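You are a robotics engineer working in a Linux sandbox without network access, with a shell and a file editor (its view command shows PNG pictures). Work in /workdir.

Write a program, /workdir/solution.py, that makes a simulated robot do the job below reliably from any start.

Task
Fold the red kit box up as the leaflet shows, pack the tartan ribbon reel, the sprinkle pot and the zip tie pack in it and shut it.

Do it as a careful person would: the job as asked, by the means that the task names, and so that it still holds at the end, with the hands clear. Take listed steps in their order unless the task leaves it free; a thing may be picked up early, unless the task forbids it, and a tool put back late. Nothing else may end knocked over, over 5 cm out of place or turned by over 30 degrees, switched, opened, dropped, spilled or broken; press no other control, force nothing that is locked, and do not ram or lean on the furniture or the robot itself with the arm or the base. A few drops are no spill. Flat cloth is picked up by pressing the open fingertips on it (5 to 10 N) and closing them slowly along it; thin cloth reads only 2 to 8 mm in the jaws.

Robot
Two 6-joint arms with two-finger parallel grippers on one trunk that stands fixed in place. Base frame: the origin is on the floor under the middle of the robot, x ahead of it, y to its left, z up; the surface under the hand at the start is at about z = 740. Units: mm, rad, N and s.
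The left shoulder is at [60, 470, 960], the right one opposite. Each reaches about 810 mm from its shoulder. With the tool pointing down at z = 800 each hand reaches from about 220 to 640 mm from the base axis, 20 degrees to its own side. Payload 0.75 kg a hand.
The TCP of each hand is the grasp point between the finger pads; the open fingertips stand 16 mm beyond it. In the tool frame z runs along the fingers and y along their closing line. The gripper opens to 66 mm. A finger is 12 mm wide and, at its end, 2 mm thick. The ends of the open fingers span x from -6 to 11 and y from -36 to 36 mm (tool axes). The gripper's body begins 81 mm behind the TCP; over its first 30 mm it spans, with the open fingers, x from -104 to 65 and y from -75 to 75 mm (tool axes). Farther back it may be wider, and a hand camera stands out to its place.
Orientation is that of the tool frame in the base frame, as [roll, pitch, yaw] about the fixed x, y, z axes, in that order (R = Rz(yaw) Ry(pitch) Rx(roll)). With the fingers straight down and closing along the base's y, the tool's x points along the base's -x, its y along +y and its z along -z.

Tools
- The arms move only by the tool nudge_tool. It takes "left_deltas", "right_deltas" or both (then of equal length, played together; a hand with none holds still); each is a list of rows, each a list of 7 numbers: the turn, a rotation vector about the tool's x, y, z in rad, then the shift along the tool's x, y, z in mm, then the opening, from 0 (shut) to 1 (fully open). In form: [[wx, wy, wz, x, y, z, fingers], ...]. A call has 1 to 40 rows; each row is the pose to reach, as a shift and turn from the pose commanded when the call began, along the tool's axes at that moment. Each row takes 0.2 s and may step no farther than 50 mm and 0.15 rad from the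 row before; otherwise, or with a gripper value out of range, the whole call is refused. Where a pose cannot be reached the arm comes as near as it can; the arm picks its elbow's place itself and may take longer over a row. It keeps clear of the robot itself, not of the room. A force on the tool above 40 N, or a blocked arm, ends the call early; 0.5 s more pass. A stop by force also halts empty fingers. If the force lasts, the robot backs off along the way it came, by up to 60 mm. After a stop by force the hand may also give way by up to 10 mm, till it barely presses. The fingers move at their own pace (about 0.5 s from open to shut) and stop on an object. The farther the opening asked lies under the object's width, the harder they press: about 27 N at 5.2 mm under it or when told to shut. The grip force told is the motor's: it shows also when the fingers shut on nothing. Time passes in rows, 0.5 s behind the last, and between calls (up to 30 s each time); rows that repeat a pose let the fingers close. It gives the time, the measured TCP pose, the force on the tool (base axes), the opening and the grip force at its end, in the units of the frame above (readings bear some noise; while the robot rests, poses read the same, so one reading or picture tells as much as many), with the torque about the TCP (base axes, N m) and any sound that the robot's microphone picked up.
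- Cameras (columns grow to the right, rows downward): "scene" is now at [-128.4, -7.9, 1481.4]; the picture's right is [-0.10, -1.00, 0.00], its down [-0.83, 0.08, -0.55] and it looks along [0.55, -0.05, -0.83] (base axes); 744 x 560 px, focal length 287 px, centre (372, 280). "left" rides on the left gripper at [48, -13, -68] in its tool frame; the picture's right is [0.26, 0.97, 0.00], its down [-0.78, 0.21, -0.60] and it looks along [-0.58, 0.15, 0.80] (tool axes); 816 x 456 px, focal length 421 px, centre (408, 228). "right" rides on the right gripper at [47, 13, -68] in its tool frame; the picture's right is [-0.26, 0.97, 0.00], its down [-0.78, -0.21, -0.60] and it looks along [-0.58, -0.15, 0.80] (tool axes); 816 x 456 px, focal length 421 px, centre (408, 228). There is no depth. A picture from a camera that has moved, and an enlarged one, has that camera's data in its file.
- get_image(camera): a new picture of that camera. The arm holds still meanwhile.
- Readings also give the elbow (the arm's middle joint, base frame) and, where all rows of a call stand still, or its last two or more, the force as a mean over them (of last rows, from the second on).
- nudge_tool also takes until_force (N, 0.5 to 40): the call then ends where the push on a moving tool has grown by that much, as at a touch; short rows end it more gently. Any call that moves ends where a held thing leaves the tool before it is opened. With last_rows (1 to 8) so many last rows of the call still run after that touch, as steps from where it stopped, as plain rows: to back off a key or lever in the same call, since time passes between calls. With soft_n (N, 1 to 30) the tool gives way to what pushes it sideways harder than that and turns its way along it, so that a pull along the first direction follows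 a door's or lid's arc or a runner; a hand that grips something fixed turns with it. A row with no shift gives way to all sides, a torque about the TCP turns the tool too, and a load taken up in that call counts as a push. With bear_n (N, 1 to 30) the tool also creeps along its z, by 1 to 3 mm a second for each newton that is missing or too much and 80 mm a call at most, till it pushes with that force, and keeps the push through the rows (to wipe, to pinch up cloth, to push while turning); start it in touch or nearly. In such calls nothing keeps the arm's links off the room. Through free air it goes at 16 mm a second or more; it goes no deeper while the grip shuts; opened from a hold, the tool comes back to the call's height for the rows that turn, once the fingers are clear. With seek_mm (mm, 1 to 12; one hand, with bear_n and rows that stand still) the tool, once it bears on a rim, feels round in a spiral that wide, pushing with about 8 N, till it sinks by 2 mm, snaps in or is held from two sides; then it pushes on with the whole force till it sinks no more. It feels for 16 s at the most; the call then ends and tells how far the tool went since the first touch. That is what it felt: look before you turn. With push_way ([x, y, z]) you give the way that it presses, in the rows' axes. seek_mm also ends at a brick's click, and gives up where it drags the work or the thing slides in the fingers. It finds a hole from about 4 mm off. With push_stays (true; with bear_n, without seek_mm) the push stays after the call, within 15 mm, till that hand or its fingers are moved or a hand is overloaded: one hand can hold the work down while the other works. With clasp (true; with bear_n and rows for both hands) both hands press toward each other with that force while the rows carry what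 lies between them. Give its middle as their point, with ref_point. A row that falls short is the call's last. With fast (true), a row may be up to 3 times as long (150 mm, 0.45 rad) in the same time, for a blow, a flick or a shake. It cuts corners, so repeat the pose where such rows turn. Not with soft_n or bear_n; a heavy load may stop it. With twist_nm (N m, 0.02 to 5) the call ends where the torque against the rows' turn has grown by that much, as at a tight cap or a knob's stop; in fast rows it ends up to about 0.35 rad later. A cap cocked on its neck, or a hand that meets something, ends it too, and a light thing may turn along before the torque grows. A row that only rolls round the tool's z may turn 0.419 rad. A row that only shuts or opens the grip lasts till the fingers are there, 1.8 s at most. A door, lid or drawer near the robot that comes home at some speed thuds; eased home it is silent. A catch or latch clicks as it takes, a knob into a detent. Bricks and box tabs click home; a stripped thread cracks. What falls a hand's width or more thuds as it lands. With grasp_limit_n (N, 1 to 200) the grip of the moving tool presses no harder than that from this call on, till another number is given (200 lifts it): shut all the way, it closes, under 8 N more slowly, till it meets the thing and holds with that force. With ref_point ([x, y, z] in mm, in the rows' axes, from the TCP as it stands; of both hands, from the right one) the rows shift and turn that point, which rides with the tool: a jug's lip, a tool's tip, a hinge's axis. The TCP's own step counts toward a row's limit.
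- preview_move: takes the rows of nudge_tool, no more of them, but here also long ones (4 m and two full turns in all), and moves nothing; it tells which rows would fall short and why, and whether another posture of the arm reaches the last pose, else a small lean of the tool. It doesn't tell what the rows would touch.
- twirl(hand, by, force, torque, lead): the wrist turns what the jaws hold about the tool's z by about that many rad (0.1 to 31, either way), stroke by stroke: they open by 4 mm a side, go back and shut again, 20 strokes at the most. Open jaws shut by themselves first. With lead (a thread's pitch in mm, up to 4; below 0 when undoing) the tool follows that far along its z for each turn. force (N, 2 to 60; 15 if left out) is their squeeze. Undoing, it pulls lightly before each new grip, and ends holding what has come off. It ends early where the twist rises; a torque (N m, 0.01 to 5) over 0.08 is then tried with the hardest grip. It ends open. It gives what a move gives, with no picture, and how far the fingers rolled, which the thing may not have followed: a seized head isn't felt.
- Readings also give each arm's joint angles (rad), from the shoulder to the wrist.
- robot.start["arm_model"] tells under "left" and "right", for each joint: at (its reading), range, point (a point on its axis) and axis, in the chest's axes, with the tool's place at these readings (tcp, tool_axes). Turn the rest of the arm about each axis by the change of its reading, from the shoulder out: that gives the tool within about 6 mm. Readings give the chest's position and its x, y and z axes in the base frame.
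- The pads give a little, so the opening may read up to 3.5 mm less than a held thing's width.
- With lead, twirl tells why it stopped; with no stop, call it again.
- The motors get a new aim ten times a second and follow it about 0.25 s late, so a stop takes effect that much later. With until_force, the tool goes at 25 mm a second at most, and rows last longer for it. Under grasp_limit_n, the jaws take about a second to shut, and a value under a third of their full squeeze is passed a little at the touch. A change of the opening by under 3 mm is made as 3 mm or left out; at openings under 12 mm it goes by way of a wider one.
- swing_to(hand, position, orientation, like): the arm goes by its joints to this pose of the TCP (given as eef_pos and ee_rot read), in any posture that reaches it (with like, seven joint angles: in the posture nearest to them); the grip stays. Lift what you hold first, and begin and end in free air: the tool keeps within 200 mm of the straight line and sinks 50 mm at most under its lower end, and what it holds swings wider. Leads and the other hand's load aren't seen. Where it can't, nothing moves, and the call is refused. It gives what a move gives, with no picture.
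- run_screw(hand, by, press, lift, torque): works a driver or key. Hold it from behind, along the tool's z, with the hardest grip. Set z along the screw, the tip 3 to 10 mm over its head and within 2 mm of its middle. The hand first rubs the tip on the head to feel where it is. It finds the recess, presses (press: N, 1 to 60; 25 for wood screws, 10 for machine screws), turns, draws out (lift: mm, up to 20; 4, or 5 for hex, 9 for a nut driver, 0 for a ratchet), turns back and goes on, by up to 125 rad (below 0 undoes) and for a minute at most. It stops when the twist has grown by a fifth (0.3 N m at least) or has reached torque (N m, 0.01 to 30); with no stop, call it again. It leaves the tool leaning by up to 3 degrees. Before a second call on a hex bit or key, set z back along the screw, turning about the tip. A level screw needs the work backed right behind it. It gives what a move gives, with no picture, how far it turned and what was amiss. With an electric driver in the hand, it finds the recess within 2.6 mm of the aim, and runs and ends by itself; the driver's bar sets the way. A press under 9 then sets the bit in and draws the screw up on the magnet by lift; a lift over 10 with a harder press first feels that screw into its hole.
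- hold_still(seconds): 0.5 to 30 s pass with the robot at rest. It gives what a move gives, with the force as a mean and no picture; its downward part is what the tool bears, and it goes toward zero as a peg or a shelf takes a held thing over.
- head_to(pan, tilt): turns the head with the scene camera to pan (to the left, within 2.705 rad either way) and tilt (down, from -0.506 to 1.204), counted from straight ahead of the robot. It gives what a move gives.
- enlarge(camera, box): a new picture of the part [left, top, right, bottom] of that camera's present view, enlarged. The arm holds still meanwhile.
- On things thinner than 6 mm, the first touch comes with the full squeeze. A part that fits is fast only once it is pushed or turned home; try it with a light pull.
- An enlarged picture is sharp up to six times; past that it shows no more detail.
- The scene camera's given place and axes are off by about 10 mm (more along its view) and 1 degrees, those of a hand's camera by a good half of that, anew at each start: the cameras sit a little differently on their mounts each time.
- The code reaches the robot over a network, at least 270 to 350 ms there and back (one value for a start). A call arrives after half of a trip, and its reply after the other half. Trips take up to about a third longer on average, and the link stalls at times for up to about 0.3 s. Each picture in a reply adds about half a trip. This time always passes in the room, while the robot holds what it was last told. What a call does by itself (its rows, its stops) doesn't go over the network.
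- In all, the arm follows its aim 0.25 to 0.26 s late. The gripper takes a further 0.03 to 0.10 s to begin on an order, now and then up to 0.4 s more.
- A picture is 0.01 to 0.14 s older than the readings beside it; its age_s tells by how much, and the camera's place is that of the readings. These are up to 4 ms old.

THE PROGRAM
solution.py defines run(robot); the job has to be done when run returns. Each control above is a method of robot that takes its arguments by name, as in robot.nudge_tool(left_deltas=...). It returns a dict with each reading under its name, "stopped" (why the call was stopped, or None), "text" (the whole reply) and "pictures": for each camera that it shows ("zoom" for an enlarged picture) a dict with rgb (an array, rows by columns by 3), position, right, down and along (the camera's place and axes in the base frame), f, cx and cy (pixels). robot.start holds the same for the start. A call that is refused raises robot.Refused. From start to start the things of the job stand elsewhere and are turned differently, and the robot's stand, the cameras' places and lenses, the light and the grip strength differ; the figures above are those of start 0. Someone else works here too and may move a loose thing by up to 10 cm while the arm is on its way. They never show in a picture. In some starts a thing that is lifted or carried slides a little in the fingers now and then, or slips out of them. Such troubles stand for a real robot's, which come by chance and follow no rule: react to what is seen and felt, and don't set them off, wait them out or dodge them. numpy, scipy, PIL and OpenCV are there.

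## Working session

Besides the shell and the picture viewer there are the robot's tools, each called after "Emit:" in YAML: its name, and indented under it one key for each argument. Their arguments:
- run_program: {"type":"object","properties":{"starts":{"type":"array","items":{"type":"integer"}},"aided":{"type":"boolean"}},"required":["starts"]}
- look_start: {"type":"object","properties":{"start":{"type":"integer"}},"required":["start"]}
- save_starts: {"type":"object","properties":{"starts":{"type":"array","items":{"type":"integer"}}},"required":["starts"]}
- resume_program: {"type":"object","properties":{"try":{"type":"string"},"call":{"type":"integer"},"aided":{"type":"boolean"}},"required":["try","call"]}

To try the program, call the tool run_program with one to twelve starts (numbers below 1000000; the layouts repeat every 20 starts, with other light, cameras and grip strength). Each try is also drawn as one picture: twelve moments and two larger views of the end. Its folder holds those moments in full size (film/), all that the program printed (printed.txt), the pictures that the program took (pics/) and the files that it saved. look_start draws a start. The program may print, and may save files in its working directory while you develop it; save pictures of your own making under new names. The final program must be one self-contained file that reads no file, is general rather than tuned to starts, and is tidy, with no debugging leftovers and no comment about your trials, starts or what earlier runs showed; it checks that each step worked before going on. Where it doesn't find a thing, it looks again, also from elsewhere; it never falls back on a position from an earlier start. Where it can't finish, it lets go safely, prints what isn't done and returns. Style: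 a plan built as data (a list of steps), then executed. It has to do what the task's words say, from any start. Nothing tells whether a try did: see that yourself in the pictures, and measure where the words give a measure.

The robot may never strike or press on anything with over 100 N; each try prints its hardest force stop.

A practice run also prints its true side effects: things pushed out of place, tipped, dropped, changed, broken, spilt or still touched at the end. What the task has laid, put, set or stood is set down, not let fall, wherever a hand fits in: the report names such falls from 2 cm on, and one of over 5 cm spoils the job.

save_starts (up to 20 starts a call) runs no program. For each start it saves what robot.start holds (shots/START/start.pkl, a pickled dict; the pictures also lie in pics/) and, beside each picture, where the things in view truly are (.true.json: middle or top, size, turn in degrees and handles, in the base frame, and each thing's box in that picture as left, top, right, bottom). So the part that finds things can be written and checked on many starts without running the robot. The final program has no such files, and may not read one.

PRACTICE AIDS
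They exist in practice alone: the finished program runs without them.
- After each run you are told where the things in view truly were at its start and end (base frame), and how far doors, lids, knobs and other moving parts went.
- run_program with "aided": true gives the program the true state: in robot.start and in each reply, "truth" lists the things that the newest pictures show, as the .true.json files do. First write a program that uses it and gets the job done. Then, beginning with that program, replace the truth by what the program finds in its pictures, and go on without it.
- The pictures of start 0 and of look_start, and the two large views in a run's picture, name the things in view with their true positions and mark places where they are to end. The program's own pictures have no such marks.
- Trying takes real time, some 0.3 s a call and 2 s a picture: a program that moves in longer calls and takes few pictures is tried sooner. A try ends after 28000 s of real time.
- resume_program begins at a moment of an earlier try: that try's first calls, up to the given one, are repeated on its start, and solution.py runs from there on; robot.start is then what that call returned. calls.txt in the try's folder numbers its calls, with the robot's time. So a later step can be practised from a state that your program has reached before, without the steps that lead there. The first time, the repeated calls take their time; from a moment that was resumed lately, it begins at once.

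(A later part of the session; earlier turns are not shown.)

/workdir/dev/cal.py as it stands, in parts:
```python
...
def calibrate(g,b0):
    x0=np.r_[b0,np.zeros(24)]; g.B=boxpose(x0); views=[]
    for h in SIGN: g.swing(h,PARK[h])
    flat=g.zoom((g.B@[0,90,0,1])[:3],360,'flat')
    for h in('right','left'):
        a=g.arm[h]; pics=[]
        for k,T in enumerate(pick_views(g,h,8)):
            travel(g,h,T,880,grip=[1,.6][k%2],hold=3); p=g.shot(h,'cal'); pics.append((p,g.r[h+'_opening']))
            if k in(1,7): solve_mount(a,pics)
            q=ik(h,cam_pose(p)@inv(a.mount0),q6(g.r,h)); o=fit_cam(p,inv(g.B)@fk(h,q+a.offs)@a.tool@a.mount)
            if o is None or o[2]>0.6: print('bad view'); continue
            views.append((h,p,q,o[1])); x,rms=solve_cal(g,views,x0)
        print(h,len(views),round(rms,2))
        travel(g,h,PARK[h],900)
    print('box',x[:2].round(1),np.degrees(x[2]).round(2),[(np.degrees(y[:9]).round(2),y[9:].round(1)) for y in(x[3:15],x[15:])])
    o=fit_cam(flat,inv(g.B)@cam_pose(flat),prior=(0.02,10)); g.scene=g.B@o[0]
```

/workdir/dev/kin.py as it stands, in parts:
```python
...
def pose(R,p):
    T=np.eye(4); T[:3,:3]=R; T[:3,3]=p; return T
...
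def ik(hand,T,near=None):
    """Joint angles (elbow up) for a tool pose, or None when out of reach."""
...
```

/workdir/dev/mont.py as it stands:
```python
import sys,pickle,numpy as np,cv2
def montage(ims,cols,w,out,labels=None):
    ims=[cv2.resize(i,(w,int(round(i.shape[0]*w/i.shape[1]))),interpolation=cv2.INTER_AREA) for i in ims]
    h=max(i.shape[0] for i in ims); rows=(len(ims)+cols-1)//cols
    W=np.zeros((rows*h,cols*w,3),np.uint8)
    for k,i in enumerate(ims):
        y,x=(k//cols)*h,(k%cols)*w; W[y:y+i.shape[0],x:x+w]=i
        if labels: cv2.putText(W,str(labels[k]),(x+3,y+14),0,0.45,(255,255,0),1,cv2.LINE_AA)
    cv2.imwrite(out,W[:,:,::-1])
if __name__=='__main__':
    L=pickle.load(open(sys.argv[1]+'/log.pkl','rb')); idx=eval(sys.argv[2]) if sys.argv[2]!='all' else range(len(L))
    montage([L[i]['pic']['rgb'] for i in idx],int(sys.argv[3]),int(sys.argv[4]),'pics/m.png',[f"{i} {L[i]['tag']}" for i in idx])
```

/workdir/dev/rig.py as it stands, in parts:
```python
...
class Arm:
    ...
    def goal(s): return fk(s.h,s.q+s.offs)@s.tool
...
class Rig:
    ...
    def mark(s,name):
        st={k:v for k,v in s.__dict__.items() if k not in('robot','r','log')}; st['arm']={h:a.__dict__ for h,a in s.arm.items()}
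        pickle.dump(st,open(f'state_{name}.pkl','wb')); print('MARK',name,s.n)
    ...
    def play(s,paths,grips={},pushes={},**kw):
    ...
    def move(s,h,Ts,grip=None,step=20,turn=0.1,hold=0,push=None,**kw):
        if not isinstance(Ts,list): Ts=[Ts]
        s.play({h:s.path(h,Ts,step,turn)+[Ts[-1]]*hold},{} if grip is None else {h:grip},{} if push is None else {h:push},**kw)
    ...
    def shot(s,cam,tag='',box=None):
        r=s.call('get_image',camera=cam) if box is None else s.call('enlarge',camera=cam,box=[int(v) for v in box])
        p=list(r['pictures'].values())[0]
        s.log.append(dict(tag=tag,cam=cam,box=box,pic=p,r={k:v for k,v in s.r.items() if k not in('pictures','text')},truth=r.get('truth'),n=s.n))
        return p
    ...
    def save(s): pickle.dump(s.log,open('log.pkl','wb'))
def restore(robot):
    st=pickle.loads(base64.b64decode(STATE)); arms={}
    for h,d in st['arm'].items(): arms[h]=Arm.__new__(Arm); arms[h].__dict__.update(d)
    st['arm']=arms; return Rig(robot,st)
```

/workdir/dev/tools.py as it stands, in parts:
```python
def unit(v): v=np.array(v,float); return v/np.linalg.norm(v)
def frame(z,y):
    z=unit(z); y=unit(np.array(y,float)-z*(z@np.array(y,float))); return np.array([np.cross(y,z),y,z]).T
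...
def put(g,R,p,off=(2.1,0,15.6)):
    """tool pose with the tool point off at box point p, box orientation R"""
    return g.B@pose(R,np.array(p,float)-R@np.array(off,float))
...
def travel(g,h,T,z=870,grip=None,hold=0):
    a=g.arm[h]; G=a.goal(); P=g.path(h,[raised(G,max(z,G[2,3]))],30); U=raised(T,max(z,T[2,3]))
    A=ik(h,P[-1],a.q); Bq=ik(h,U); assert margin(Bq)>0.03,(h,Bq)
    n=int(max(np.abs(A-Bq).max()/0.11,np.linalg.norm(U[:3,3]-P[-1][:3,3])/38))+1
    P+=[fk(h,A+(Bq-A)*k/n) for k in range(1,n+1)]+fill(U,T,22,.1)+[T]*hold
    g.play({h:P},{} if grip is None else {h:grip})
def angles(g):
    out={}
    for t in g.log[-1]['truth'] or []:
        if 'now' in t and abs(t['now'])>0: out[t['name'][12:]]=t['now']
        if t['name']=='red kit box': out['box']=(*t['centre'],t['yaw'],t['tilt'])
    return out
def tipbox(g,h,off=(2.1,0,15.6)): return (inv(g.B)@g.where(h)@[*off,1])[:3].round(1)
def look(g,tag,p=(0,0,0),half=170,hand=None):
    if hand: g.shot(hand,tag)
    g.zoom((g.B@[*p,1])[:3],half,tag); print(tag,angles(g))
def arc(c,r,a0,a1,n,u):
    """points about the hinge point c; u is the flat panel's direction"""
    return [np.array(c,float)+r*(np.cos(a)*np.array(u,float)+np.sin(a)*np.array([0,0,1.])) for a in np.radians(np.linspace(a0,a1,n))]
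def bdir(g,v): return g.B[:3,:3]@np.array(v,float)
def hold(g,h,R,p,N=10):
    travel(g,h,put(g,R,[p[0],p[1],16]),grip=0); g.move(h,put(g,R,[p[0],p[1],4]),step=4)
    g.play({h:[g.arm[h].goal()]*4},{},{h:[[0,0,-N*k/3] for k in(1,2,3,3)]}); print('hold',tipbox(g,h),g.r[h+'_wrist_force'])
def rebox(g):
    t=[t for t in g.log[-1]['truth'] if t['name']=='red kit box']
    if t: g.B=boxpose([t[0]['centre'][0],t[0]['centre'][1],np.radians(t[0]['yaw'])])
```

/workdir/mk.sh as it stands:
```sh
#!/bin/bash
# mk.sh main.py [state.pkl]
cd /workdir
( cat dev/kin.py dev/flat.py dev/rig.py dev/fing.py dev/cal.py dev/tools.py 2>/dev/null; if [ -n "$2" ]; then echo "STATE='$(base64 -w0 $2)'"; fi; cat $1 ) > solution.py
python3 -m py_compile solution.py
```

Emit:
resume_program:
  try: "011_start14"
  call: 37
  aided: true

```text
start 14: the program ran to its end; ended at 185 s after 39 calls; force stops 0; side effects: kit box is still touched; picture: runs/013_start14/film.png
truly, at the start (base frame, mm): red kit box middle [374.0, -83.0, 741.0], turned -180.0 degrees; tartan ribbon reel middle [309.0, 228.0, 756.0], turned -92.0 degrees; red kit box inside top [374.0, -85.0, 743.0], turned -180.0 degrees; sprinkle pot middle [394.0, 225.0, 757.0], turned -92.0 degrees; zip tie pack middle [479.0, 222.0, 754.0], turned -92.0 degrees; towel middle [480.0, 433.0, 761.0], its own corners [[614.0, 447.0, 742.0], [541.0, 495.0, 741.0], [345.0, 369.0, 763.0], [471.0, 448.0, 783.0]], 21% lying open; trims tray middle [399.0, 225.0, 746.0], turned -92.0 degrees; red kit box front wall middle [373.0, 44.0, 741.0], turned to -0.0 degrees (shut 90.0, open 0.0); red kit box right side middle [252.0, -84.0, 741.0], turned to 0.0 degrees (shut 90.0, open 0.0); red kit box wall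 top middle [373.0, 73.0, 741.0], turned to -0.0 degrees (shut 90.0, open 0.0); red kit box right front ear middle [251.0, 44.0, 741.0], turned to -0.0 degrees (shut 90.0, open 0.0); red kit box left side middle [496.0, -83.0, 741.0], turned to 0.0 degrees (shut 90.0, open 0.0); red kit box inner wall middle [373.0, 101.0, 741.0], turned to 0.0 degrees (shut 90.0, open 0.0); red kit box back wall middle [375.0, -211.0, 741.0], turned to -0.0 degrees (shut 90.0, open 0.0); red kit box left front ear middle [495.0, 45.0, 741.0], turned to -0.0 degrees (shut 90.0, open 0.0); red kit box right back ear middle [253.0, -211.0, 741.0], turned to 0.0 degrees (shut 90.0, open 0.0)
truly, at the end (base frame, mm): red kit box middle [372.0, -85.0, 741.0], turned 179.0 degrees; tartan ribbon reel middle [309.0, 228.0, 756.0], turned -92.0 degrees; red kit box inside top [372.0, -87.0, 743.0], turned 179.0 degrees; sprinkle pot middle [394.0, 225.0, 757.0], turned -92.0 degrees; zip tie pack middle [479.0, 222.0, 754.0], turned -92.0 degrees; red kit box front wall middle [374.0, 42.0, 742.0], turned to 0.0 degrees (shut 90.0, open 0.0); red kit box left side middle [495.0, -87.0, 742.0], turned to 0.7 degrees (shut 90.0, open 0.0); red kit box wall top middle [374.0, 71.0, 742.0], turned to -0.0 degrees (shut 90.0, open 0.0); red kit box right side middle [250.0, -84.0, 742.0], turned to 0.0 degrees (shut 90.0, open 0.0); red kit box left back ear middle [493.0, -213.0, 742.0], turned to -0.0 degrees (shut 90.0, open 0.0); red kit box back wall middle [371.0, -213.0, 741.0], turned to 0.0 degrees (shut 90.0, open 0.0); red kit box right front ear middle [252.0, 44.0, 742.0], turned to 0.0 degrees (shut 90.0, open 0.0); red kit box inner wall middle [375.0, 99.0, 742.0], turned to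 -0.0 degrees (shut 90.0, open 0.0); red kit box left front ear middle [496.0, 41.0, 742.0], turned to -0.0 degrees (shut 90.0, open 0.0); red kit box right back ear middle [249.0, -211.0, 742.0], turned to 0.0 degrees (shut 90.0, open 0.0); red kit box left lid wing middle [482.0, -339.0, 742.0], turned to 0.0 degrees (shut 90.0, open 0.0)
truly, parts that move: red kit box front wall turns from 90 (shut) to 0 (open) degrees: -0 at the start, -0 to -0 on the way, 0 at the end; red kit box right side turns from 90 (shut) to 0 (open) degrees: 0 at the start, 0 to 0 on the way, 0 at the end; red kit box wall top turns from 90 (shut) to 0 (open) degrees: -0 at the start, -0 to -0 on the way, -0 at the end; red kit box right front ear turns from 90 (shut) to 0 (open) degrees: -0 at the start, -0 to -0 on the way, 0 at the end; red kit box left side turns from 90 (shut) to 0 (open) degrees: 0 at the start, 0 to 4.1 on the way, 0.7 at the end; red kit box inner wall turns from 90 (shut) to 0 (open) degrees: 0 at the start, 0 to 0 on the way, -0 at the end; red kit box back wall turns from 90 (shut) to 0 (open) degrees: -0 at the start, -0 to -0 on the way, 0 at the end; red kit box left front ear turns from 90 (shut) to 0 (open) degrees: -0 at the start, -0 to -0 on the way, -0 at the end
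hold [ 20.2 -39.2   4. ] [0.7, -1.7, 14.7]
[[ 0.          0.96732738  0.25353057]
 [ 0.9781476   0.05271197 -0.20111867]
 [-0.20791169  0.24799031 -0.94618895]] (2.1, -33, 15.6) [ 0.55803679  1.06074294  0.85514693  0.31752972  1.35144463 -1.13023586]
[-155, 40, 0] [-152.2   40.1    0.4] [-12.8, -8.1, 7.7] {'box': (374.0, -84.0, 741.0, -180.0, 0)}
[-147, 40, 0] [-148.3   39.9    1.1] [20.2, 10.4, -5.4] {'box': (374.0, -84.0, 741.0, -180.0, 0), 'left side': 0.5}
[-146, 40, 0] [-147.9   40.5    1.8] [21.4, 9.2, -4.9] {'box': (374.0, -84.0, 741.0, -180.0, 0), 'left side': 1.2}
[-146, 40, 4] [-146.3   41.8    4.3] [17.6, 6.2, -7.6] {'box': (373.0, -85.0, 741.0, 180.0, 0), 'left side': 4.1}
[-145, 40, 10] [-140.2   36.9    9.2] [15.7, 10.0, -5.3] {'box': (372.0, -85.0, 741.0, 179.0, 0), 'left side': 0.8}
35 {'box': (372.0, -85.0, 741.0, 179.0, 0), 'left side': 0.8}
[-117.6   39.3   39.3] [14.6, 9.7, -2.8]
60 {'box': (372.0, -85.0, 741.0, 179.0, 0), 'left side': 0.8}
60 off {'box': (372.0, -85.0, 741.0, 179.0, 0), 'left side': 0.8}
[-96.5  39.8  44.6] [13.5, 8.9, -3.1]
90 {'box': (372.0, -85.0, 741.0, 179.0, 0), 'left side': 0.8}
90 off {'box': (372.0, -85.0, 741.0, 179.0, 0), 'left side': 0.7}
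[-83.3  40.5  42.8] [11.5, 8.7, -3.5]
110 {'box': (372.0, -85.0, 741.0, 179.0, 0), 'left side': 0.7}
110 off {'box': (372.0, -85.0, 741.0, 179.0, 0), 'left side': 0.7}
[-70.2  38.9  34.8] [11.6, 8.6, -3.9]
130 {'box': (372.0, -85.0, 741.0, 179.0, 0), 'left side': 0.7}
130 off {'box': (372.0, -85.0, 741.0, 179.0, 0), 'left side': 0.7}
[-62.8  38.6  26.1] [9.1, 5.5, 0.2]
150 {'box': (372.0, -85.0, 741.0, 179.0, 0), 'left side': 0.7}
150 off {'box': (372.0, -85.0, 741.0, 179.0, 0), 'left side': 0.7}
later {'box': (372.0, -85.0, 741.0, 179.0, 0), 'left side': 0.7}
MARK side 76
```

```bash
cd /workdir && cat >> dev/tools.py <<'E'
def pick(g,h,R,p,off):
    best=None
    for s in(1,-1):
        Rr=R@np.diag([s,s,1.]); o=(off[0],off[1]*s,off[2]); q=ik(h,put(g,Rr,p,o))
        if q is not None and (best is None or abs(q[5])<best[0]): best=(abs(q[5]),Rr,o)
    return best[1:]
def span(g,A,Bp,x,s=1):
    """tool pose and opening with the two fingertips at box points A and Bp; x = hinge direction"""
    A=np.array(A,float);Bp=np.array(Bp,float); y=unit(Bp-A); z=np.cross(x,y); z=z if z[2]<0 else -z
    return put(g,frame(z,s*y),(A+Bp)/2),np.linalg.norm(Bp-A)/66
E
cat > dev/e9.py <<'E'
def run(robot):
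    g=restore(robot)
    try:
        h='right'; y=0; X=np.array([0,1.,0])
        I=np.array([-87,y,3.]); O=np.array([-152.8,y,0.3])
        s=min((1,-1),key=lambda s:abs(ik(h,span(g,O,I,X,s)[0])[5])); print(s,ik(h,span(g,O,I,X,s)[0]))
        up=np.array([0,0,1.])
        travel(g,h,span(g,O+12*up,I+12*up,X,s)[0],grip=1)
        T=span(g,O,I,X,s)[0]; g.move(h,T,step=4)
        def rep(tag):
            w=g.r[h+'_opening']/2; print(tag,tipbox(g,h,(2.1,-s*w,15.6)),tipbox(g,h,(2.1,s*w,15.6)),g.r[h+'_opening'],g.r[h+'_grasp_force'],g.r[h+'_wrist_force'],end=' '); g.shot(h,tag); print(angles(g))
        g.play({h:[T]*4},{},{h:[[0,0,-10*k/3] for k in(1,2,3,3)]}); rep('down')
        c=[-96.4,y,1.5]; u=[-1,0,0]
        T,w=span(g,[-146.6,y,.3],I,X,s); g.move(h,T,grip=w-4/66,hold=5,grasp_limit_n=8); rep('pinch')
        for a in (4,8,14,20,28,36):
            T,w=span(g,arc(c,50.2,a,a,1,u)[0]-1.2*up,I,X,s); g.move(h,T,grip=w-4/66,hold=1,turn=0.05); rep(str(a))
        look(g,'end'); g.mark('pinched')
    finally: g.save()
E
./mk.sh dev/e9.py runs/011_start14/state_cal.pkl
```

```text
(no output)
```

Emit:
resume_program:
  try: "011_start14"
  call: 37
  aided: true

```text
start 14: the program ran to its end; ended at 122 s after 19 calls; force stops 0; side effects: kit box is still touched; picture: runs/014_start14/film.png
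truly, at the start (base frame, mm): red kit box middle [374.0, -83.0, 741.0], turned -180.0 degrees; tartan ribbon reel middle [309.0, 228.0, 756.0], turned -92.0 degrees; red kit box inside top [374.0, -85.0, 743.0], turned -180.0 degrees; sprinkle pot middle [394.0, 225.0, 757.0], turned -92.0 degrees; zip tie pack middle [479.0, 222.0, 754.0], turned -92.0 degrees; towel middle [480.0, 433.0, 761.0], its own corners [[614.0, 447.0, 742.0], [541.0, 495.0, 741.0], [345.0, 369.0, 763.0], [471.0, 448.0, 783.0]], 21% lying open; trims tray middle [399.0, 225.0, 746.0], turned -92.0 degrees; red kit box front wall middle [373.0, 44.0, 741.0], turned to -0.0 degrees (shut 90.0, open 0.0); red kit box right side middle [252.0, -84.0, 741.0], turned to 0.0 degrees (shut 90.0, open 0.0); red kit box wall top middle [373.0, 73.0, 741.0], turned to -0.0 degrees (shut 90.0, open 0.0); red kit box right front ear middle [251.0, 44.0, 741.0], turned to -0.0 degrees (shut 90.0, open 0.0); red kit box left side middle [496.0, -83.0, 741.0], turned to 0.0 degrees (shut 90.0, open 0.0); red kit box inner wall middle [373.0, 101.0, 741.0], turned to 0.0 degrees (shut 90.0, open 0.0); red kit box back wall middle [375.0, -211.0, 741.0], turned to -0.0 degrees (shut 90.0, open 0.0); red kit box left front ear middle [495.0, 45.0, 741.0], turned to -0.0 degrees (shut 90.0, open 0.0); red kit box right back ear middle [253.0, -211.0, 741.0], turned to 0.0 degrees (shut 90.0, open 0.0)
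truly, at the end (base frame, mm): red kit box middle [368.0, -85.0, 741.0], turned -180.0 degrees; tartan ribbon reel middle [309.0, 228.0, 756.0], turned -92.0 degrees; red kit box inside top [368.0, -87.0, 743.0], turned -180.0 degrees; sprinkle pot middle [394.0, 225.0, 757.0], turned -92.0 degrees; zip tie pack middle [479.0, 222.0, 754.0], turned -92.0 degrees; red kit box left side middle [490.0, -84.0, 742.0], turned to 0.4 degrees (shut 90.0, open 0.0); red kit box left front ear middle [489.0, 44.0, 742.0], turned to 0.0 degrees (shut 90.0, open 0.0); red kit box left back ear middle [491.0, -211.0, 742.0], turned to 0.0 degrees (shut 90.0, open 0.0); red kit box front wall middle [367.0, 42.0, 742.0], turned to 0.0 degrees (shut 90.0, open 0.0); red kit box back wall middle [369.0, -212.0, 742.0], turned to 0.0 degrees (shut 90.0, open 0.0); red kit box wall top middle [367.0, 71.0, 742.0], turned to 0.0 degrees (shut 90.0, open 0.0); leaflet middle [682.0, -47.0, 873.0], turned -91.0 degrees; red kit box inner wall middle [366.0, 100.0, 742.0], turned to 0.0 degrees (shut 90.0, open 0.0); red kit box right side middle [246.0, -86.0, 742.0], turned to 0.0 degrees (shut 90.0, open 0.0); red kit box left lid wing middle [482.0, -337.0, 742.0], turned to 0.0 degrees (shut 90.0, open 0.0); red kit box right front ear middle [245.0, 41.0, 742.0], turned to 0.0 degrees (shut 90.0, open 0.0)
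truly, parts that move: red kit box front wall turns from 90 (shut) to 0 (open) degrees: -0 at the start, -0 to -0 on the way, 0 at the end; red kit box right side turns from 90 (shut) to 0 (open) degrees: 0 at the start, 0 to 0 on the way, 0 at the end; red kit box wall top turns from 90 (shut) to 0 (open) degrees: -0 at the start, -0 to -0 on the way, 0 at the end; red kit box right front ear turns from 90 (shut) to 0 (open) degrees: -0 at the start, -0 to -0 on the way, 0 at the end; red kit box left side turns from 90 (shut) to 0 (open) degrees: 0 at the start, 0 to 0.4 on the way, 0.4 at the end; red kit box inner wall turns from 90 (shut) to 0 (open) degrees: 0 at the start, 0 to 0 on the way, 0 at the end; red kit box back wall turns from 90 (shut) to 0 (open) degrees: -0 at the start, -0 to -0 on the way, 0 at the end; red kit box left front ear turns from 90 (shut) to 0 (open) degrees: -0 at the start, -0 to -0 on the way, 0 at the end
1 [ 0.72099164  1.14293866  0.67302858  0.02766701  1.35654705 -0.85719687]
down [-150.8    0.2   -0.8] [-85.    0.4   2.2] 65.9 0.0 [-12.2, -12.3, 14.8] {'box': (374.0, -83.0, 741.0, -180.0, 0)}
pinch [-142.8   -0.8    1.1] [-87.9  -0.7   3.5] 55.0 0.0 [7.9, 7.2, 0.3] {'box': (368.0, -84.0, 742.0, -179.0, 0), 'left side': 0.4}
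4 [-142.1    0.1    2.8] [-87.1   0.    2.5] 55.0 0.1 [13.8, 12.3, 2.9] {'box': (368.0, -84.0, 741.0, -179.0, 0), 'left side': 0.4}
8 [-141.5   -0.     6.4] [-86.9  -0.    2.5] 54.7 0.0 [13.1, 12.5, 2.0] {'box': (368.0, -84.0, 741.0, -179.0, 0), 'left side': 0.4}
14 [-140.9    0.1   11.1] [-86.8   0.2   2.6] 54.7 0.1 [12.4, 13.0, 0.7] {'box': (368.0, -85.0, 741.0, -179.0, 0), 'left side': 0.4}
20 [-139.2    0.9   16.3] [-86.1   0.8   3. ] 54.7 0.1 [9.8, 11.3, 3.1] {'box': (368.0, -85.0, 741.0, -179.0, 0), 'left side': 0.4}
28 [-137.     0.8   22.7] [-86.    0.9   3.2] 54.6 0.0 [9.3, 10.2, 3.1] {'box': (368.0, -85.0, 741.0, -179.0, 0), 'left side': 0.4}
36 [-131.9    1.1   27.6] [-86.6   0.9   3.8] 51.2 0.1 [8.5, 9.4, 1.9] {'box': (368.0, -85.0, 741.0, -180.0, 0), 'left side': 0.4}
end {'box': (368.0, -85.0, 741.0, -180.0, 0), 'left side': 0.4}
MARK pinched 56
```

```bash
cd /workdir && cat > dev/e9.py <<'E'
def run(robot):
    g=restore(robot)
    try:
        h='right'; y=0; X=np.array([0,1.,0])
        I=np.array([-87,y,3.]); O=np.array([-152.8,y,0.3])
        s=min((1,-1),key=lambda s:abs(ik(h,span(g,O,I,X,s)[0])[5])); print(s,ik(h,span(g,O,I,X,s)[0]))
        up=np.array([0,0,1.])
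        travel(g,h,span(g,O+12*up,I+12*up,X,s)[0],grip=1)
        T=span(g,O,I,X,s)[0]; g.move(h,T,step=4)
        def rep(tag):
            w=g.r[h+'_opening']/2; print(tag,tipbox(g,h,(2.1,-s*w,15.6)),tipbox(g,h,(2.1,s*w,15.6)),g.r[h+'_opening'],g.r[h+'_grasp_force'],g.r[h+'_wrist_force'],end=' '); g.shot(h,tag); print(angles(g))
        g.play({h:[T]*4},{},{h:[[0,0,-15*k/3] for k in(1,2,3,3)]}); rep('down')
        c=[-96.4,y,1.5]; u=[-1,0,0]
        g.play({h:[T]*6},{h:45/66},grasp_limit_n=8); rep('pinch')
        w=g.r[h+'_opening']/2; off=np.array([2.1,s*w,15.6]); P=(T@[*off,1])[:3]
        for a in (4,8,14,20,28,36):
            R=Rot.from_rotvec(bdir(g,X)*np.radians(a)).as_matrix()@T[:3,:3]; g.move(h,pose(R,P-R@off),hold=1,turn=0.05); rep(str(a))
        look(g,'end'); g.mark('pinched')
    finally: g.save()
E
./mk.sh dev/e9.py runs/011_start14/state_cal.pkl
```

```text
(no output)
```

Emit:
resume_program:
  try: "011_start14"
  call: 37
  aided: true

```text
start 14: the program ran to its end; ended at 127 s after 19 calls; force stops 0; side effects: kit box is still touched; picture: runs/015_start14/film.png
truly, at the start (base frame, mm): red kit box middle [374.0, -83.0, 741.0], turned -180.0 degrees; tartan ribbon reel middle [309.0, 228.0, 756.0], turned -92.0 degrees; red kit box inside top [374.0, -85.0, 743.0], turned -180.0 degrees; sprinkle pot middle [394.0, 225.0, 757.0], turned -92.0 degrees; zip tie pack middle [479.0, 222.0, 754.0], turned -92.0 degrees; towel middle [480.0, 433.0, 761.0], its own corners [[614.0, 447.0, 742.0], [541.0, 495.0, 741.0], [345.0, 369.0, 763.0], [471.0, 448.0, 783.0]], 21% lying open; trims tray middle [399.0, 225.0, 746.0], turned -92.0 degrees; red kit box front wall middle [373.0, 44.0, 741.0], turned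 to -0.0 degrees (shut 90.0, open 0.0); red kit box right side middle [252.0, -84.0, 741.0], turned to 0.0 degrees (shut 90.0, open 0.0); red kit box wall top middle [373.0, 73.0, 741.0], turned to -0.0 degrees (shut 90.0, open 0.0); red kit box right front ear middle [251.0, 44.0, 741.0], turned to -0.0 degrees (shut 90.0, open 0.0); red kit box left side middle [496.0, -83.0, 741.0], turned to 0.0 degrees (shut 90.0, open 0.0); red kit box inner wall middle [373.0, 101.0, 741.0], turned to 0.0 degrees (shut 90.0, open 0.0); red kit box back wall middle [375.0, -211.0, 741.0], turned to -0.0 degrees (shut 90.0, open 0.0); red kit box left front ear middle [495.0, 45.0, 741.0], turned to -0.0 degrees (shut 90.0, open 0.0); red kit box right back ear middle [253.0, -211.0, 741.0], turned to 0.0 degrees (shut 90.0, open 0.0)
truly, at the end (base frame, mm): red kit box middle [377.0, -83.0, 741.0], turned -180.0 degrees; tartan ribbon reel middle [309.0, 228.0, 756.0], turned -92.0 degrees; red kit box inside top [377.0, -85.0, 743.0], turned -180.0 degrees; sprinkle pot middle [394.0, 225.0, 757.0], turned -92.0 degrees; zip tie pack middle [479.0, 222.0, 754.0], turned -92.0 degrees; red kit box left side middle [499.0, -83.0, 742.0], turned to 0.0 degrees (shut 90.0, open 0.0); red kit box left front ear middle [499.0, 44.0, 742.0], turned to 0.0 degrees (shut 90.0, open 0.0); red kit box left back ear middle [499.0, -210.0, 742.0], turned to 0.0 degrees (shut 90.0, open 0.0); red kit box front wall middle [377.0, 44.0, 742.0], turned to 0.0 degrees (shut 90.0, open 0.0); red kit box back wall middle [377.0, -210.0, 742.0], turned to 0.0 degrees (shut 90.0, open 0.0); red kit box wall top middle [377.0, 73.0, 742.0], turned to 0.0 degrees (shut 90.0, open 0.0); red kit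 box inner wall middle [377.0, 101.0, 742.0], turned to -0.0 degrees (shut 90.0, open 0.0); leaflet middle [682.0, -47.0, 873.0], turned -91.0 degrees; red kit box right side middle [255.0, -83.0, 742.0], turned to 0.0 degrees (shut 90.0, open 0.0); red kit box right front ear middle [255.0, 44.0, 742.0], turned to 0.0 degrees (shut 90.0, open 0.0); red kit box right back ear middle [255.0, -210.0, 742.0], turned to 0.0 degrees (shut 90.0, open 0.0)
truly, parts that move: red kit box front wall turns from 90 (shut) to 0 (open) degrees: -0 at the start, -0 to -0 on the way, 0 at the end; red kit box right side turns from 90 (shut) to 0 (open) degrees: 0 at the start, 0 to 0 on the way, 0 at the end; red kit box wall top turns from 90 (shut) to 0 (open) degrees: -0 at the start, -0 to -0 on the way, 0 at the end; red kit box right front ear turns from 90 (shut) to 0 (open) degrees: -0 at the start, -0 to -0 on the way, 0 at the end; red kit box left side turns from 90 (shut) to 0 (open) degrees: 0 at the start, 0 to 9.6 on the way, 0 at the end; red kit box inner wall turns from 90 (shut) to 0 (open) degrees: 0 at the start, 0 to 0 on the way, -0 at the end; red kit box back wall turns from 90 (shut) to 0 (open) degrees: -0 at the start, -0 to -0 on the way, 0 at the end; red kit box left front ear turns from 90 (shut) to 0 (open) degrees: -0 at the start, -0 to -0 on the way, 0 at the end
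1 [ 0.72099164  1.14293866  0.67302858  0.02766701  1.35654705 -0.85719687]
down [-150.9    0.1   -0.8] [-85.    0.3   2.2] 65.9 0.0 [-11.8, -11.6, 18.4] {'box': (374.0, -83.0, 741.0, -180.0, 0)}
pinch [-148.3    0.1   -0.8] [-86.2   0.4   2.2] 62.2 6.9 [-7.8, -6.7, 19.0] {'box': (375.0, -83.0, 741.0, -180.0, 0)}
4 [-148.3    0.1    3.7] [-86.2   0.3   2.3] 62.1 6.2 [14.0, 13.7, 7.0] {'box': (375.0, -83.0, 741.0, -180.0, 0), 'left side': 5.1}
8 [-147.6   -0.     8.1] [-86.    0.2   2.6] 61.8 5.5 [12.7, 12.5, 6.8] {'box': (375.0, -83.0, 741.0, -180.0, 0), 'left side': 9.6}
14 [-134.6    0.5   11.3] [-90.3   0.5   2.7] 45.1 0.4 [6.3, 8.3, 8.9] {'box': (377.0, -83.0, 741.0, 180.0, 0)}
20 [-132.8    0.5   16.1] [-89.7   0.6   3.1] 45.0 0.1 [6.5, 7.5, 5.2] {'box': (377.0, -83.0, 741.0, -180.0, 0)}
28 [-130.3    0.5   22.2] [-89.8   0.4   3.5] 44.6 0.0 [5.3, 9.4, 5.2] {'box': (377.0, -83.0, 741.0, -180.0, 0)}
36 [-126.9    0.4   28.3] [-89.6   0.5   4.1] 44.5 0.1 [6.4, 8.8, 3.2] {'box': (377.0, -83.0, 741.0, -180.0, 0)}
end {'box': (377.0, -83.0, 741.0, -180.0, 0)}
MARK pinched 56
```

```bash
cd /workdir && python3 dev/mont.py runs/015_start14 "[0,1,2,3,4,5]" 2 816
```

```text
(no output)
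```

View /workdir/pics/m.png

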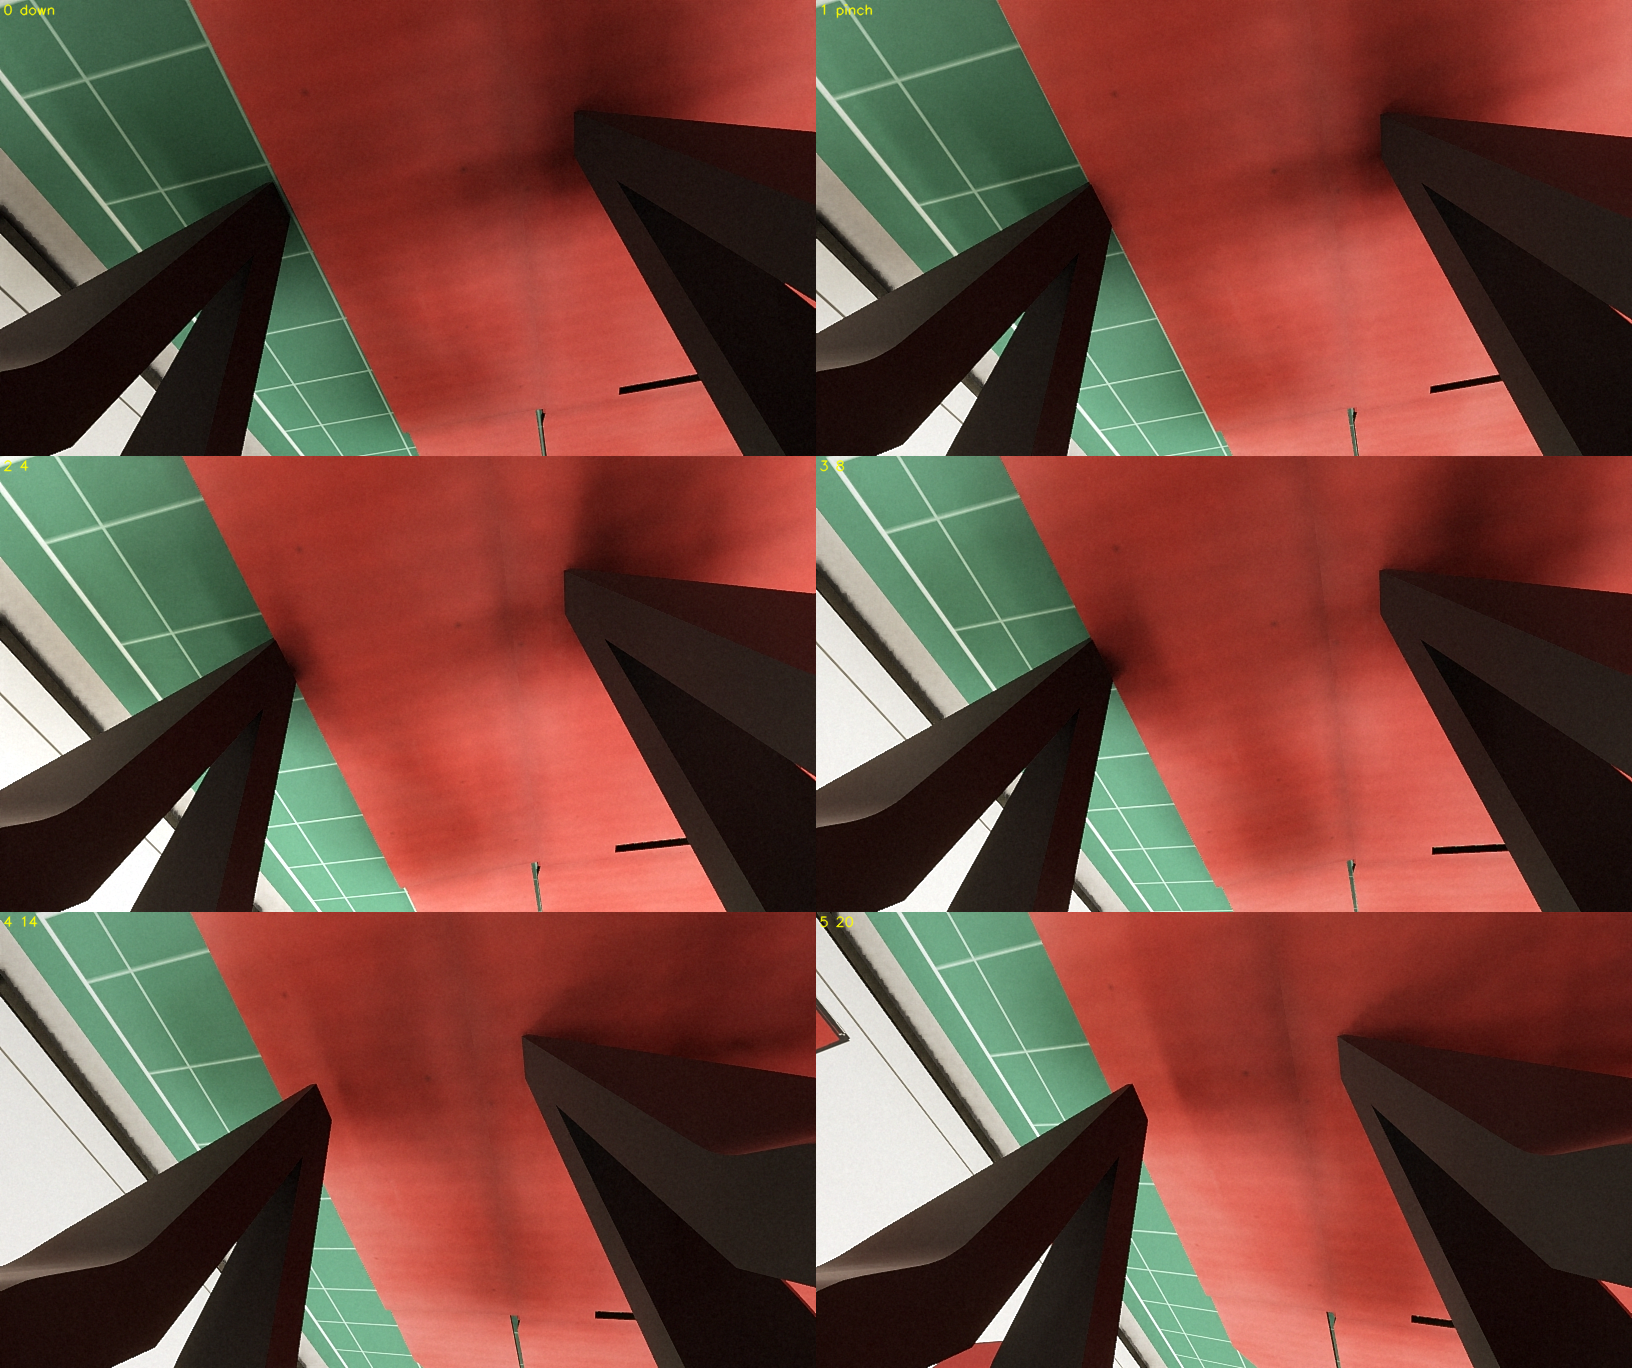

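```bash
cd /workdir && cat > dev/e9.py <<'E'
def run(robot):
    g=restore(robot)
    try:
        h='right'; y=0; X=np.array([0,1.,0])
        I=np.array([-87,y,3.]); O=np.array([-152.8,y,0.3])
        s=min((1,-1),key=lambda s:abs(ik(h,span(g,O,I,X,s)[0])[5])); print(s,ik(h,span(g,O,I,X,s)[0]))
        up=np.array([0,0,1.])
        def rep(tag):
            w=g.r[h+'_opening']/2; print(tag,tipbox(g,h,(2.1,-s*w,15.6)),tipbox(g,h,(2.1,s*w,15.6)),g.r[h+'_opening'],g.r[h+'_grasp_force'],g.r[h+'_wrist_force'],end=' '); g.shot(h,tag); print(angles(g))
        travel(g,h,span(g,O+12*up,I+12*up,X,s)[0],grip=1)
        for F,N,As in ((8,15,(4,7)),(14,20,(4,8,12,16,20,25,30,36,42))):
            T=span(g,O,I,X,s)[0]; g.move(h,T,step=4)
            g.play({h:[T]*4},{},{h:[[0,0,-N*k/3] for k in(1,2,3,3)]}); rep('down')
            g.play({h:[T]*6},{h:45/66},grasp_limit_n=F); rep('pinch')
            w=g.r[h+'_opening']/2; off=np.array([2.1,s*w,15.6]); P=(T@[*off,1])[:3]
            for a in As:
                R=Rot.from_rotvec(bdir(g,X)*np.radians(a)).as_matrix()@T[:3,:3]; g.move(h,pose(R,P-R@off),hold=1,turn=0.05); rep(str(a))
            if F==14: break
            g.move(h,g.arm[h].goal(),grip=1,hold=2); rep('open')
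            g.move(h,span(g,O+12*up,I+12*up,X,s)[0],push=[0,0,0],hold=1); rep('up'); look(g,'set'); rebox(g)
        look(g,'end'); g.mark('pinched')
    finally: g.save()
E
./mk.sh dev/e9.py runs/011_start14/state_cal.pkl
```

```text
(no output)
```

Emit:
resume_program:
  try: "011_start14"
  call: 37
  aided: true

```text
start 14: the program ran to its end; ended at 154 s after 39 calls; force stops 0; side effects: kit box is still touched; picture: runs/016_start14/film.png
truly, at the start (base frame, mm): red kit box middle [374.0, -83.0, 741.0], turned -180.0 degrees; tartan ribbon reel middle [309.0, 228.0, 756.0], turned -92.0 degrees; red kit box inside top [374.0, -85.0, 743.0], turned -180.0 degrees; sprinkle pot middle [394.0, 225.0, 757.0], turned -92.0 degrees; zip tie pack middle [479.0, 222.0, 754.0], turned -92.0 degrees; towel middle [480.0, 433.0, 761.0], its own corners [[614.0, 447.0, 742.0], [541.0, 495.0, 741.0], [345.0, 369.0, 763.0], [471.0, 448.0, 783.0]], 21% lying open; trims tray middle [399.0, 225.0, 746.0], turned -92.0 degrees; red kit box front wall middle [373.0, 44.0, 741.0], turned to -0.0 degrees (shut 90.0, open 0.0); red kit box right side middle [252.0, -84.0, 741.0], turned to 0.0 degrees (shut 90.0, open 0.0); red kit box wall top middle [373.0, 73.0, 741.0], turned to -0.0 degrees (shut 90.0, open 0.0); red kit box right front ear middle [251.0, 44.0, 741.0], turned to -0.0 degrees (shut 90.0, open 0.0); red kit box left side middle [496.0, -83.0, 741.0], turned to 0.0 degrees (shut 90.0, open 0.0); red kit box inner wall middle [373.0, 101.0, 741.0], turned to 0.0 degrees (shut 90.0, open 0.0); red kit box back wall middle [375.0, -211.0, 741.0], turned to -0.0 degrees (shut 90.0, open 0.0); red kit box left front ear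 middle [495.0, 45.0, 741.0], turned to -0.0 degrees (shut 90.0, open 0.0); red kit box right back ear middle [253.0, -211.0, 741.0], turned to 0.0 degrees (shut 90.0, open 0.0)
truly, at the end (base frame, mm): red kit box middle [369.0, -85.0, 741.0], turned -180.0 degrees; tartan ribbon reel middle [309.0, 228.0, 756.0], turned -92.0 degrees; red kit box inside top [369.0, -87.0, 743.0], turned -180.0 degrees; sprinkle pot middle [394.0, 225.0, 757.0], turned -92.0 degrees; zip tie pack middle [479.0, 222.0, 754.0], turned -92.0 degrees; red kit box left side middle [491.0, -85.0, 742.0], turned to 1.0 degrees (shut 90.0, open 0.0); red kit box left back ear middle [492.0, -211.0, 742.0], turned to 0.0 degrees (shut 90.0, open 0.0); red kit box left front ear middle [491.0, 43.0, 742.0], turned to 0.0 degrees (shut 90.0, open 0.0); red kit box back wall middle [370.0, -212.0, 741.0], turned to 0.0 degrees (shut 90.0, open 0.0); red kit box front wall middle [369.0, 42.0, 742.0], turned to 0.0 degrees (shut 90.0, open 0.0); red kit box wall top middle [369.0, 71.0, 742.0], turned to 0.0 degrees (shut 90.0, open 0.0); red kit box inner wall middle [369.0, 99.0, 742.0], turned to 0.0 degrees (shut 90.0, open 0.0); leaflet middle [682.0, -47.0, 873.0], turned -91.0 degrees; red kit box right side middle [247.0, -85.0, 742.0], turned to 0.0 degrees (shut 90.0, open 0.0); red kit box left lid wing middle [482.0, -337.0, 742.0], turned to 0.0 degrees (shut 90.0, open 0.0); red kit box right back ear middle [248.0, -212.0, 742.0], turned to 0.0 degrees (shut 90.0, open 0.0)
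truly, parts that move: red kit box front wall turns from 90 (shut) to 0 (open) degrees: -0 at the start, -0 to -0 on the way, 0 at the end; red kit box right side turns from 90 (shut) to 0 (open) degrees: 0 at the start, 0 to 0 on the way, 0 at the end; red kit box wall top turns from 90 (shut) to 0 (open) degrees: -0 at the start, -0 to -0 on the way, 0 at the end; red kit box right front ear turns from 90 (shut) to 0 (open) degrees: -0 at the start, -0 to -0 on the way, 0 at the end; red kit box left side turns from 90 (shut) to 0 (open) degrees: 0 at the start, 0 to 8.6 on the way, 1 at the end; red kit box inner wall turns from 90 (shut) to 0 (open) degrees: 0 at the start, 0 to 0 on the way, 0 at the end; red kit box back wall turns from 90 (shut) to 0 (open) degrees: -0 at the start, -0 to -0 on the way, 0 at the end; red kit box left front ear turns from 90 (shut) to 0 (open) degrees: -0 at the start, -0 to -0 on the way, 0 at the end
1 [ 0.72099164  1.14293866  0.67302858  0.02766701  1.35654705 -0.85719687]
down [-150.9    0.1   -0.8] [-85.    0.3   2.2] 65.9 0.0 [-11.8, -11.6, 18.4] {'box': (374.0, -83.0, 741.0, -180.0, 0)}
pinch [-148.3    0.1   -0.8] [-86.2   0.4   2.2] 62.2 6.9 [-7.8, -6.7, 19.0] {'box': (375.0, -83.0, 741.0, -180.0, 0)}
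4 [-148.3    0.1    3.7] [-86.2   0.3   2.3] 62.1 6.2 [14.0, 13.7, 7.0] {'box': (375.0, -83.0, 741.0, -180.0, 0), 'left side': 5.1}
7 [-147.7    0.1    7.1] [-86.    0.2   2.6] 61.8 5.7 [13.2, 12.9, 6.2] {'box': (375.0, -83.0, 741.0, -180.0, 0), 'left side': 8.6}
open [-150.3   -0.1    7.6] [-84.5   0.    2.7] 65.9 0.1 [3.4, 3.6, -0.6] {'box': (372.0, -84.0, 741.0, -180.0, 0)}
up [-152.    -0.2   12.6] [-86.1   0.1  15.2] 65.9 0.1 [-16.0, -13.8, 1.7] {'box': (372.0, -84.0, 742.0, -180.0, 0)}
set {'box': (372.0, -84.0, 742.0, -180.0, 0)}
down [-151.8    0.2   -0.8] [-86.5  -0.    2. ] 65.4 0.2 [1.0, 0.0, 21.9] {'box': (372.0, -84.0, 741.0, -180.0, 0)}
pinch [-148.1    0.5   -1. ] [-87.5   0.3   2. ] 60.6 11.3 [10.7, 8.9, 24.0] {'box': (373.0, -84.0, 741.0, -180.0, 0), 'left side': 0.1}
4 [-139.6    2.4    3.4] [-91.3   2.2   2.5] 48.3 0.0 [-8.8, -8.5, 7.9] {'box': (369.0, -85.0, 741.0, -180.0, 0), 'left side': 1.0}
8 [-136.9    2.4    6.2] [-92.    2.4   2.5] 45.0 0.1 [10.4, 9.9, 11.1] {'box': (369.0, -85.0, 741.0, -180.0, 0), 'left side': 1.0}
12 [-136.3    2.4    9.4] [-91.8   2.5   2.5] 45.1 0.1 [7.0, 7.8, 11.5] {'box': (369.0, -85.0, 741.0, -180.0, 0), 'left side': 1.0}
16 [-135.4    2.3   12.7] [-91.7   2.3   2.8] 44.8 0.1 [8.5, 9.8, 11.2] {'box': (369.0, -85.0, 741.0, -180.0, 0), 'left side': 1.0}
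20 [-134.2    2.4   15.9] [-91.6   2.5   2.9] 44.5 0.1 [9.1, 9.8, 9.6] {'box': (369.0, -85.0, 741.0, -180.0, 0), 'left side': 1.0}
25 [-133.     2.6   19.8] [-91.7   2.6   3.3] 44.5 0.1 [7.0, 9.2, 10.5] {'box': (369.0, -85.0, 741.0, -180.0, 0), 'left side': 1.0}
30 [-130.9    2.3   23.7] [-91.5   2.2   3.6] 44.3 0.0 [6.4, 8.6, 10.2] {'box': (369.0, -85.0, 741.0, -180.0, 0), 'left side': 1.0}
36 [-128.4    2.4   28. ] [-91.3   2.5   4. ] 44.2 0.0 [6.5, 10.3, 8.2] {'box': (369.0, -85.0, 741.0, -180.0, 0), 'left side': 1.0}
42 [-125.5    2.    31.9] [-91.1   2.    4.4] 44.0 0.0 [6.3, 8.2, 6.6] {'box': (369.0, -85.0, 741.0, -180.0, 0), 'left side': 1.0}
end {'box': (369.0, -85.0, 741.0, -180.0, 0), 'left side': 1.0}
MARK pinched 76
```

```bash
cd /workdir && cat > dev/e9.py <<'E'
def run(robot):
    g=restore(robot)
    try:
        h='right'; y=0; X=np.array([0,1.,0])
        I=np.array([-89,y,3.]); O=np.array([-154.8,y,-0.3])
        s=min((1,-1),key=lambda s:abs(ik(h,span(g,O,I,X,s)[0])[5])); print(s,ik(h,span(g,O,I,X,s)[0]))
        up=np.array([0,0,1.])
        def rep(tag):
            w=g.r[h+'_opening']/2; print(tag,tipbox(g,h,(2.1,-s*w,15.6)),tipbox(g,h,(2.1,s*w,15.6)),g.r[h+'_opening'],g.r[h+'_grasp_force'],g.r[h+'_wrist_force'],end=' '); g.shot(h,tag); print(angles(g))
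        travel(g,h,span(g,O+12*up,I+12*up,X,s)[0],grip=1)
        for F,N,As in ((2,15,(8,16,30)),(3.5,15,(8,16,30)),(5,15,(16,30)),(7,15,(30,))):
            T=span(g,O,I,X,s)[0]; g.move(h,T,step=4)
            g.play({h:[T]*4},{},{h:[[0,0,-N*k/3] for k in(1,2,3,3)]})
            g.play({h:[T]*8},{h:45/66},grasp_limit_n=F); rep('pinch')
            w=g.r[h+'_opening']/2; off=np.array([2.1,s*w,15.6]); P=(T@[*off,1])[:3]; a0=0
            for a in As:
                Rs=[Rot.from_rotvec(bdir(g,X)*np.radians(b)).as_matrix()@T[:3,:3] for b in np.arange(a0+2,a+1,2)]; a0=a
                g.move(h,[pose(R,P-R@off) for R in Rs[1::2]+Rs[-1:]]); rep(str(a))
                if angles(g).get('left side',0)<3: break
            else: break
            g.move(h,span(g,O+15*up,I+15*up,X,s)[0],grip=1,push=[0,0,0],hold=1); look(g,'set'); rebox(g)
        look(g,'end'); g.mark('pinched')
    finally: g.save()
E
./mk.sh dev/e9.py runs/011_start14/state_cal.pkl
```

```text
(no output)
```

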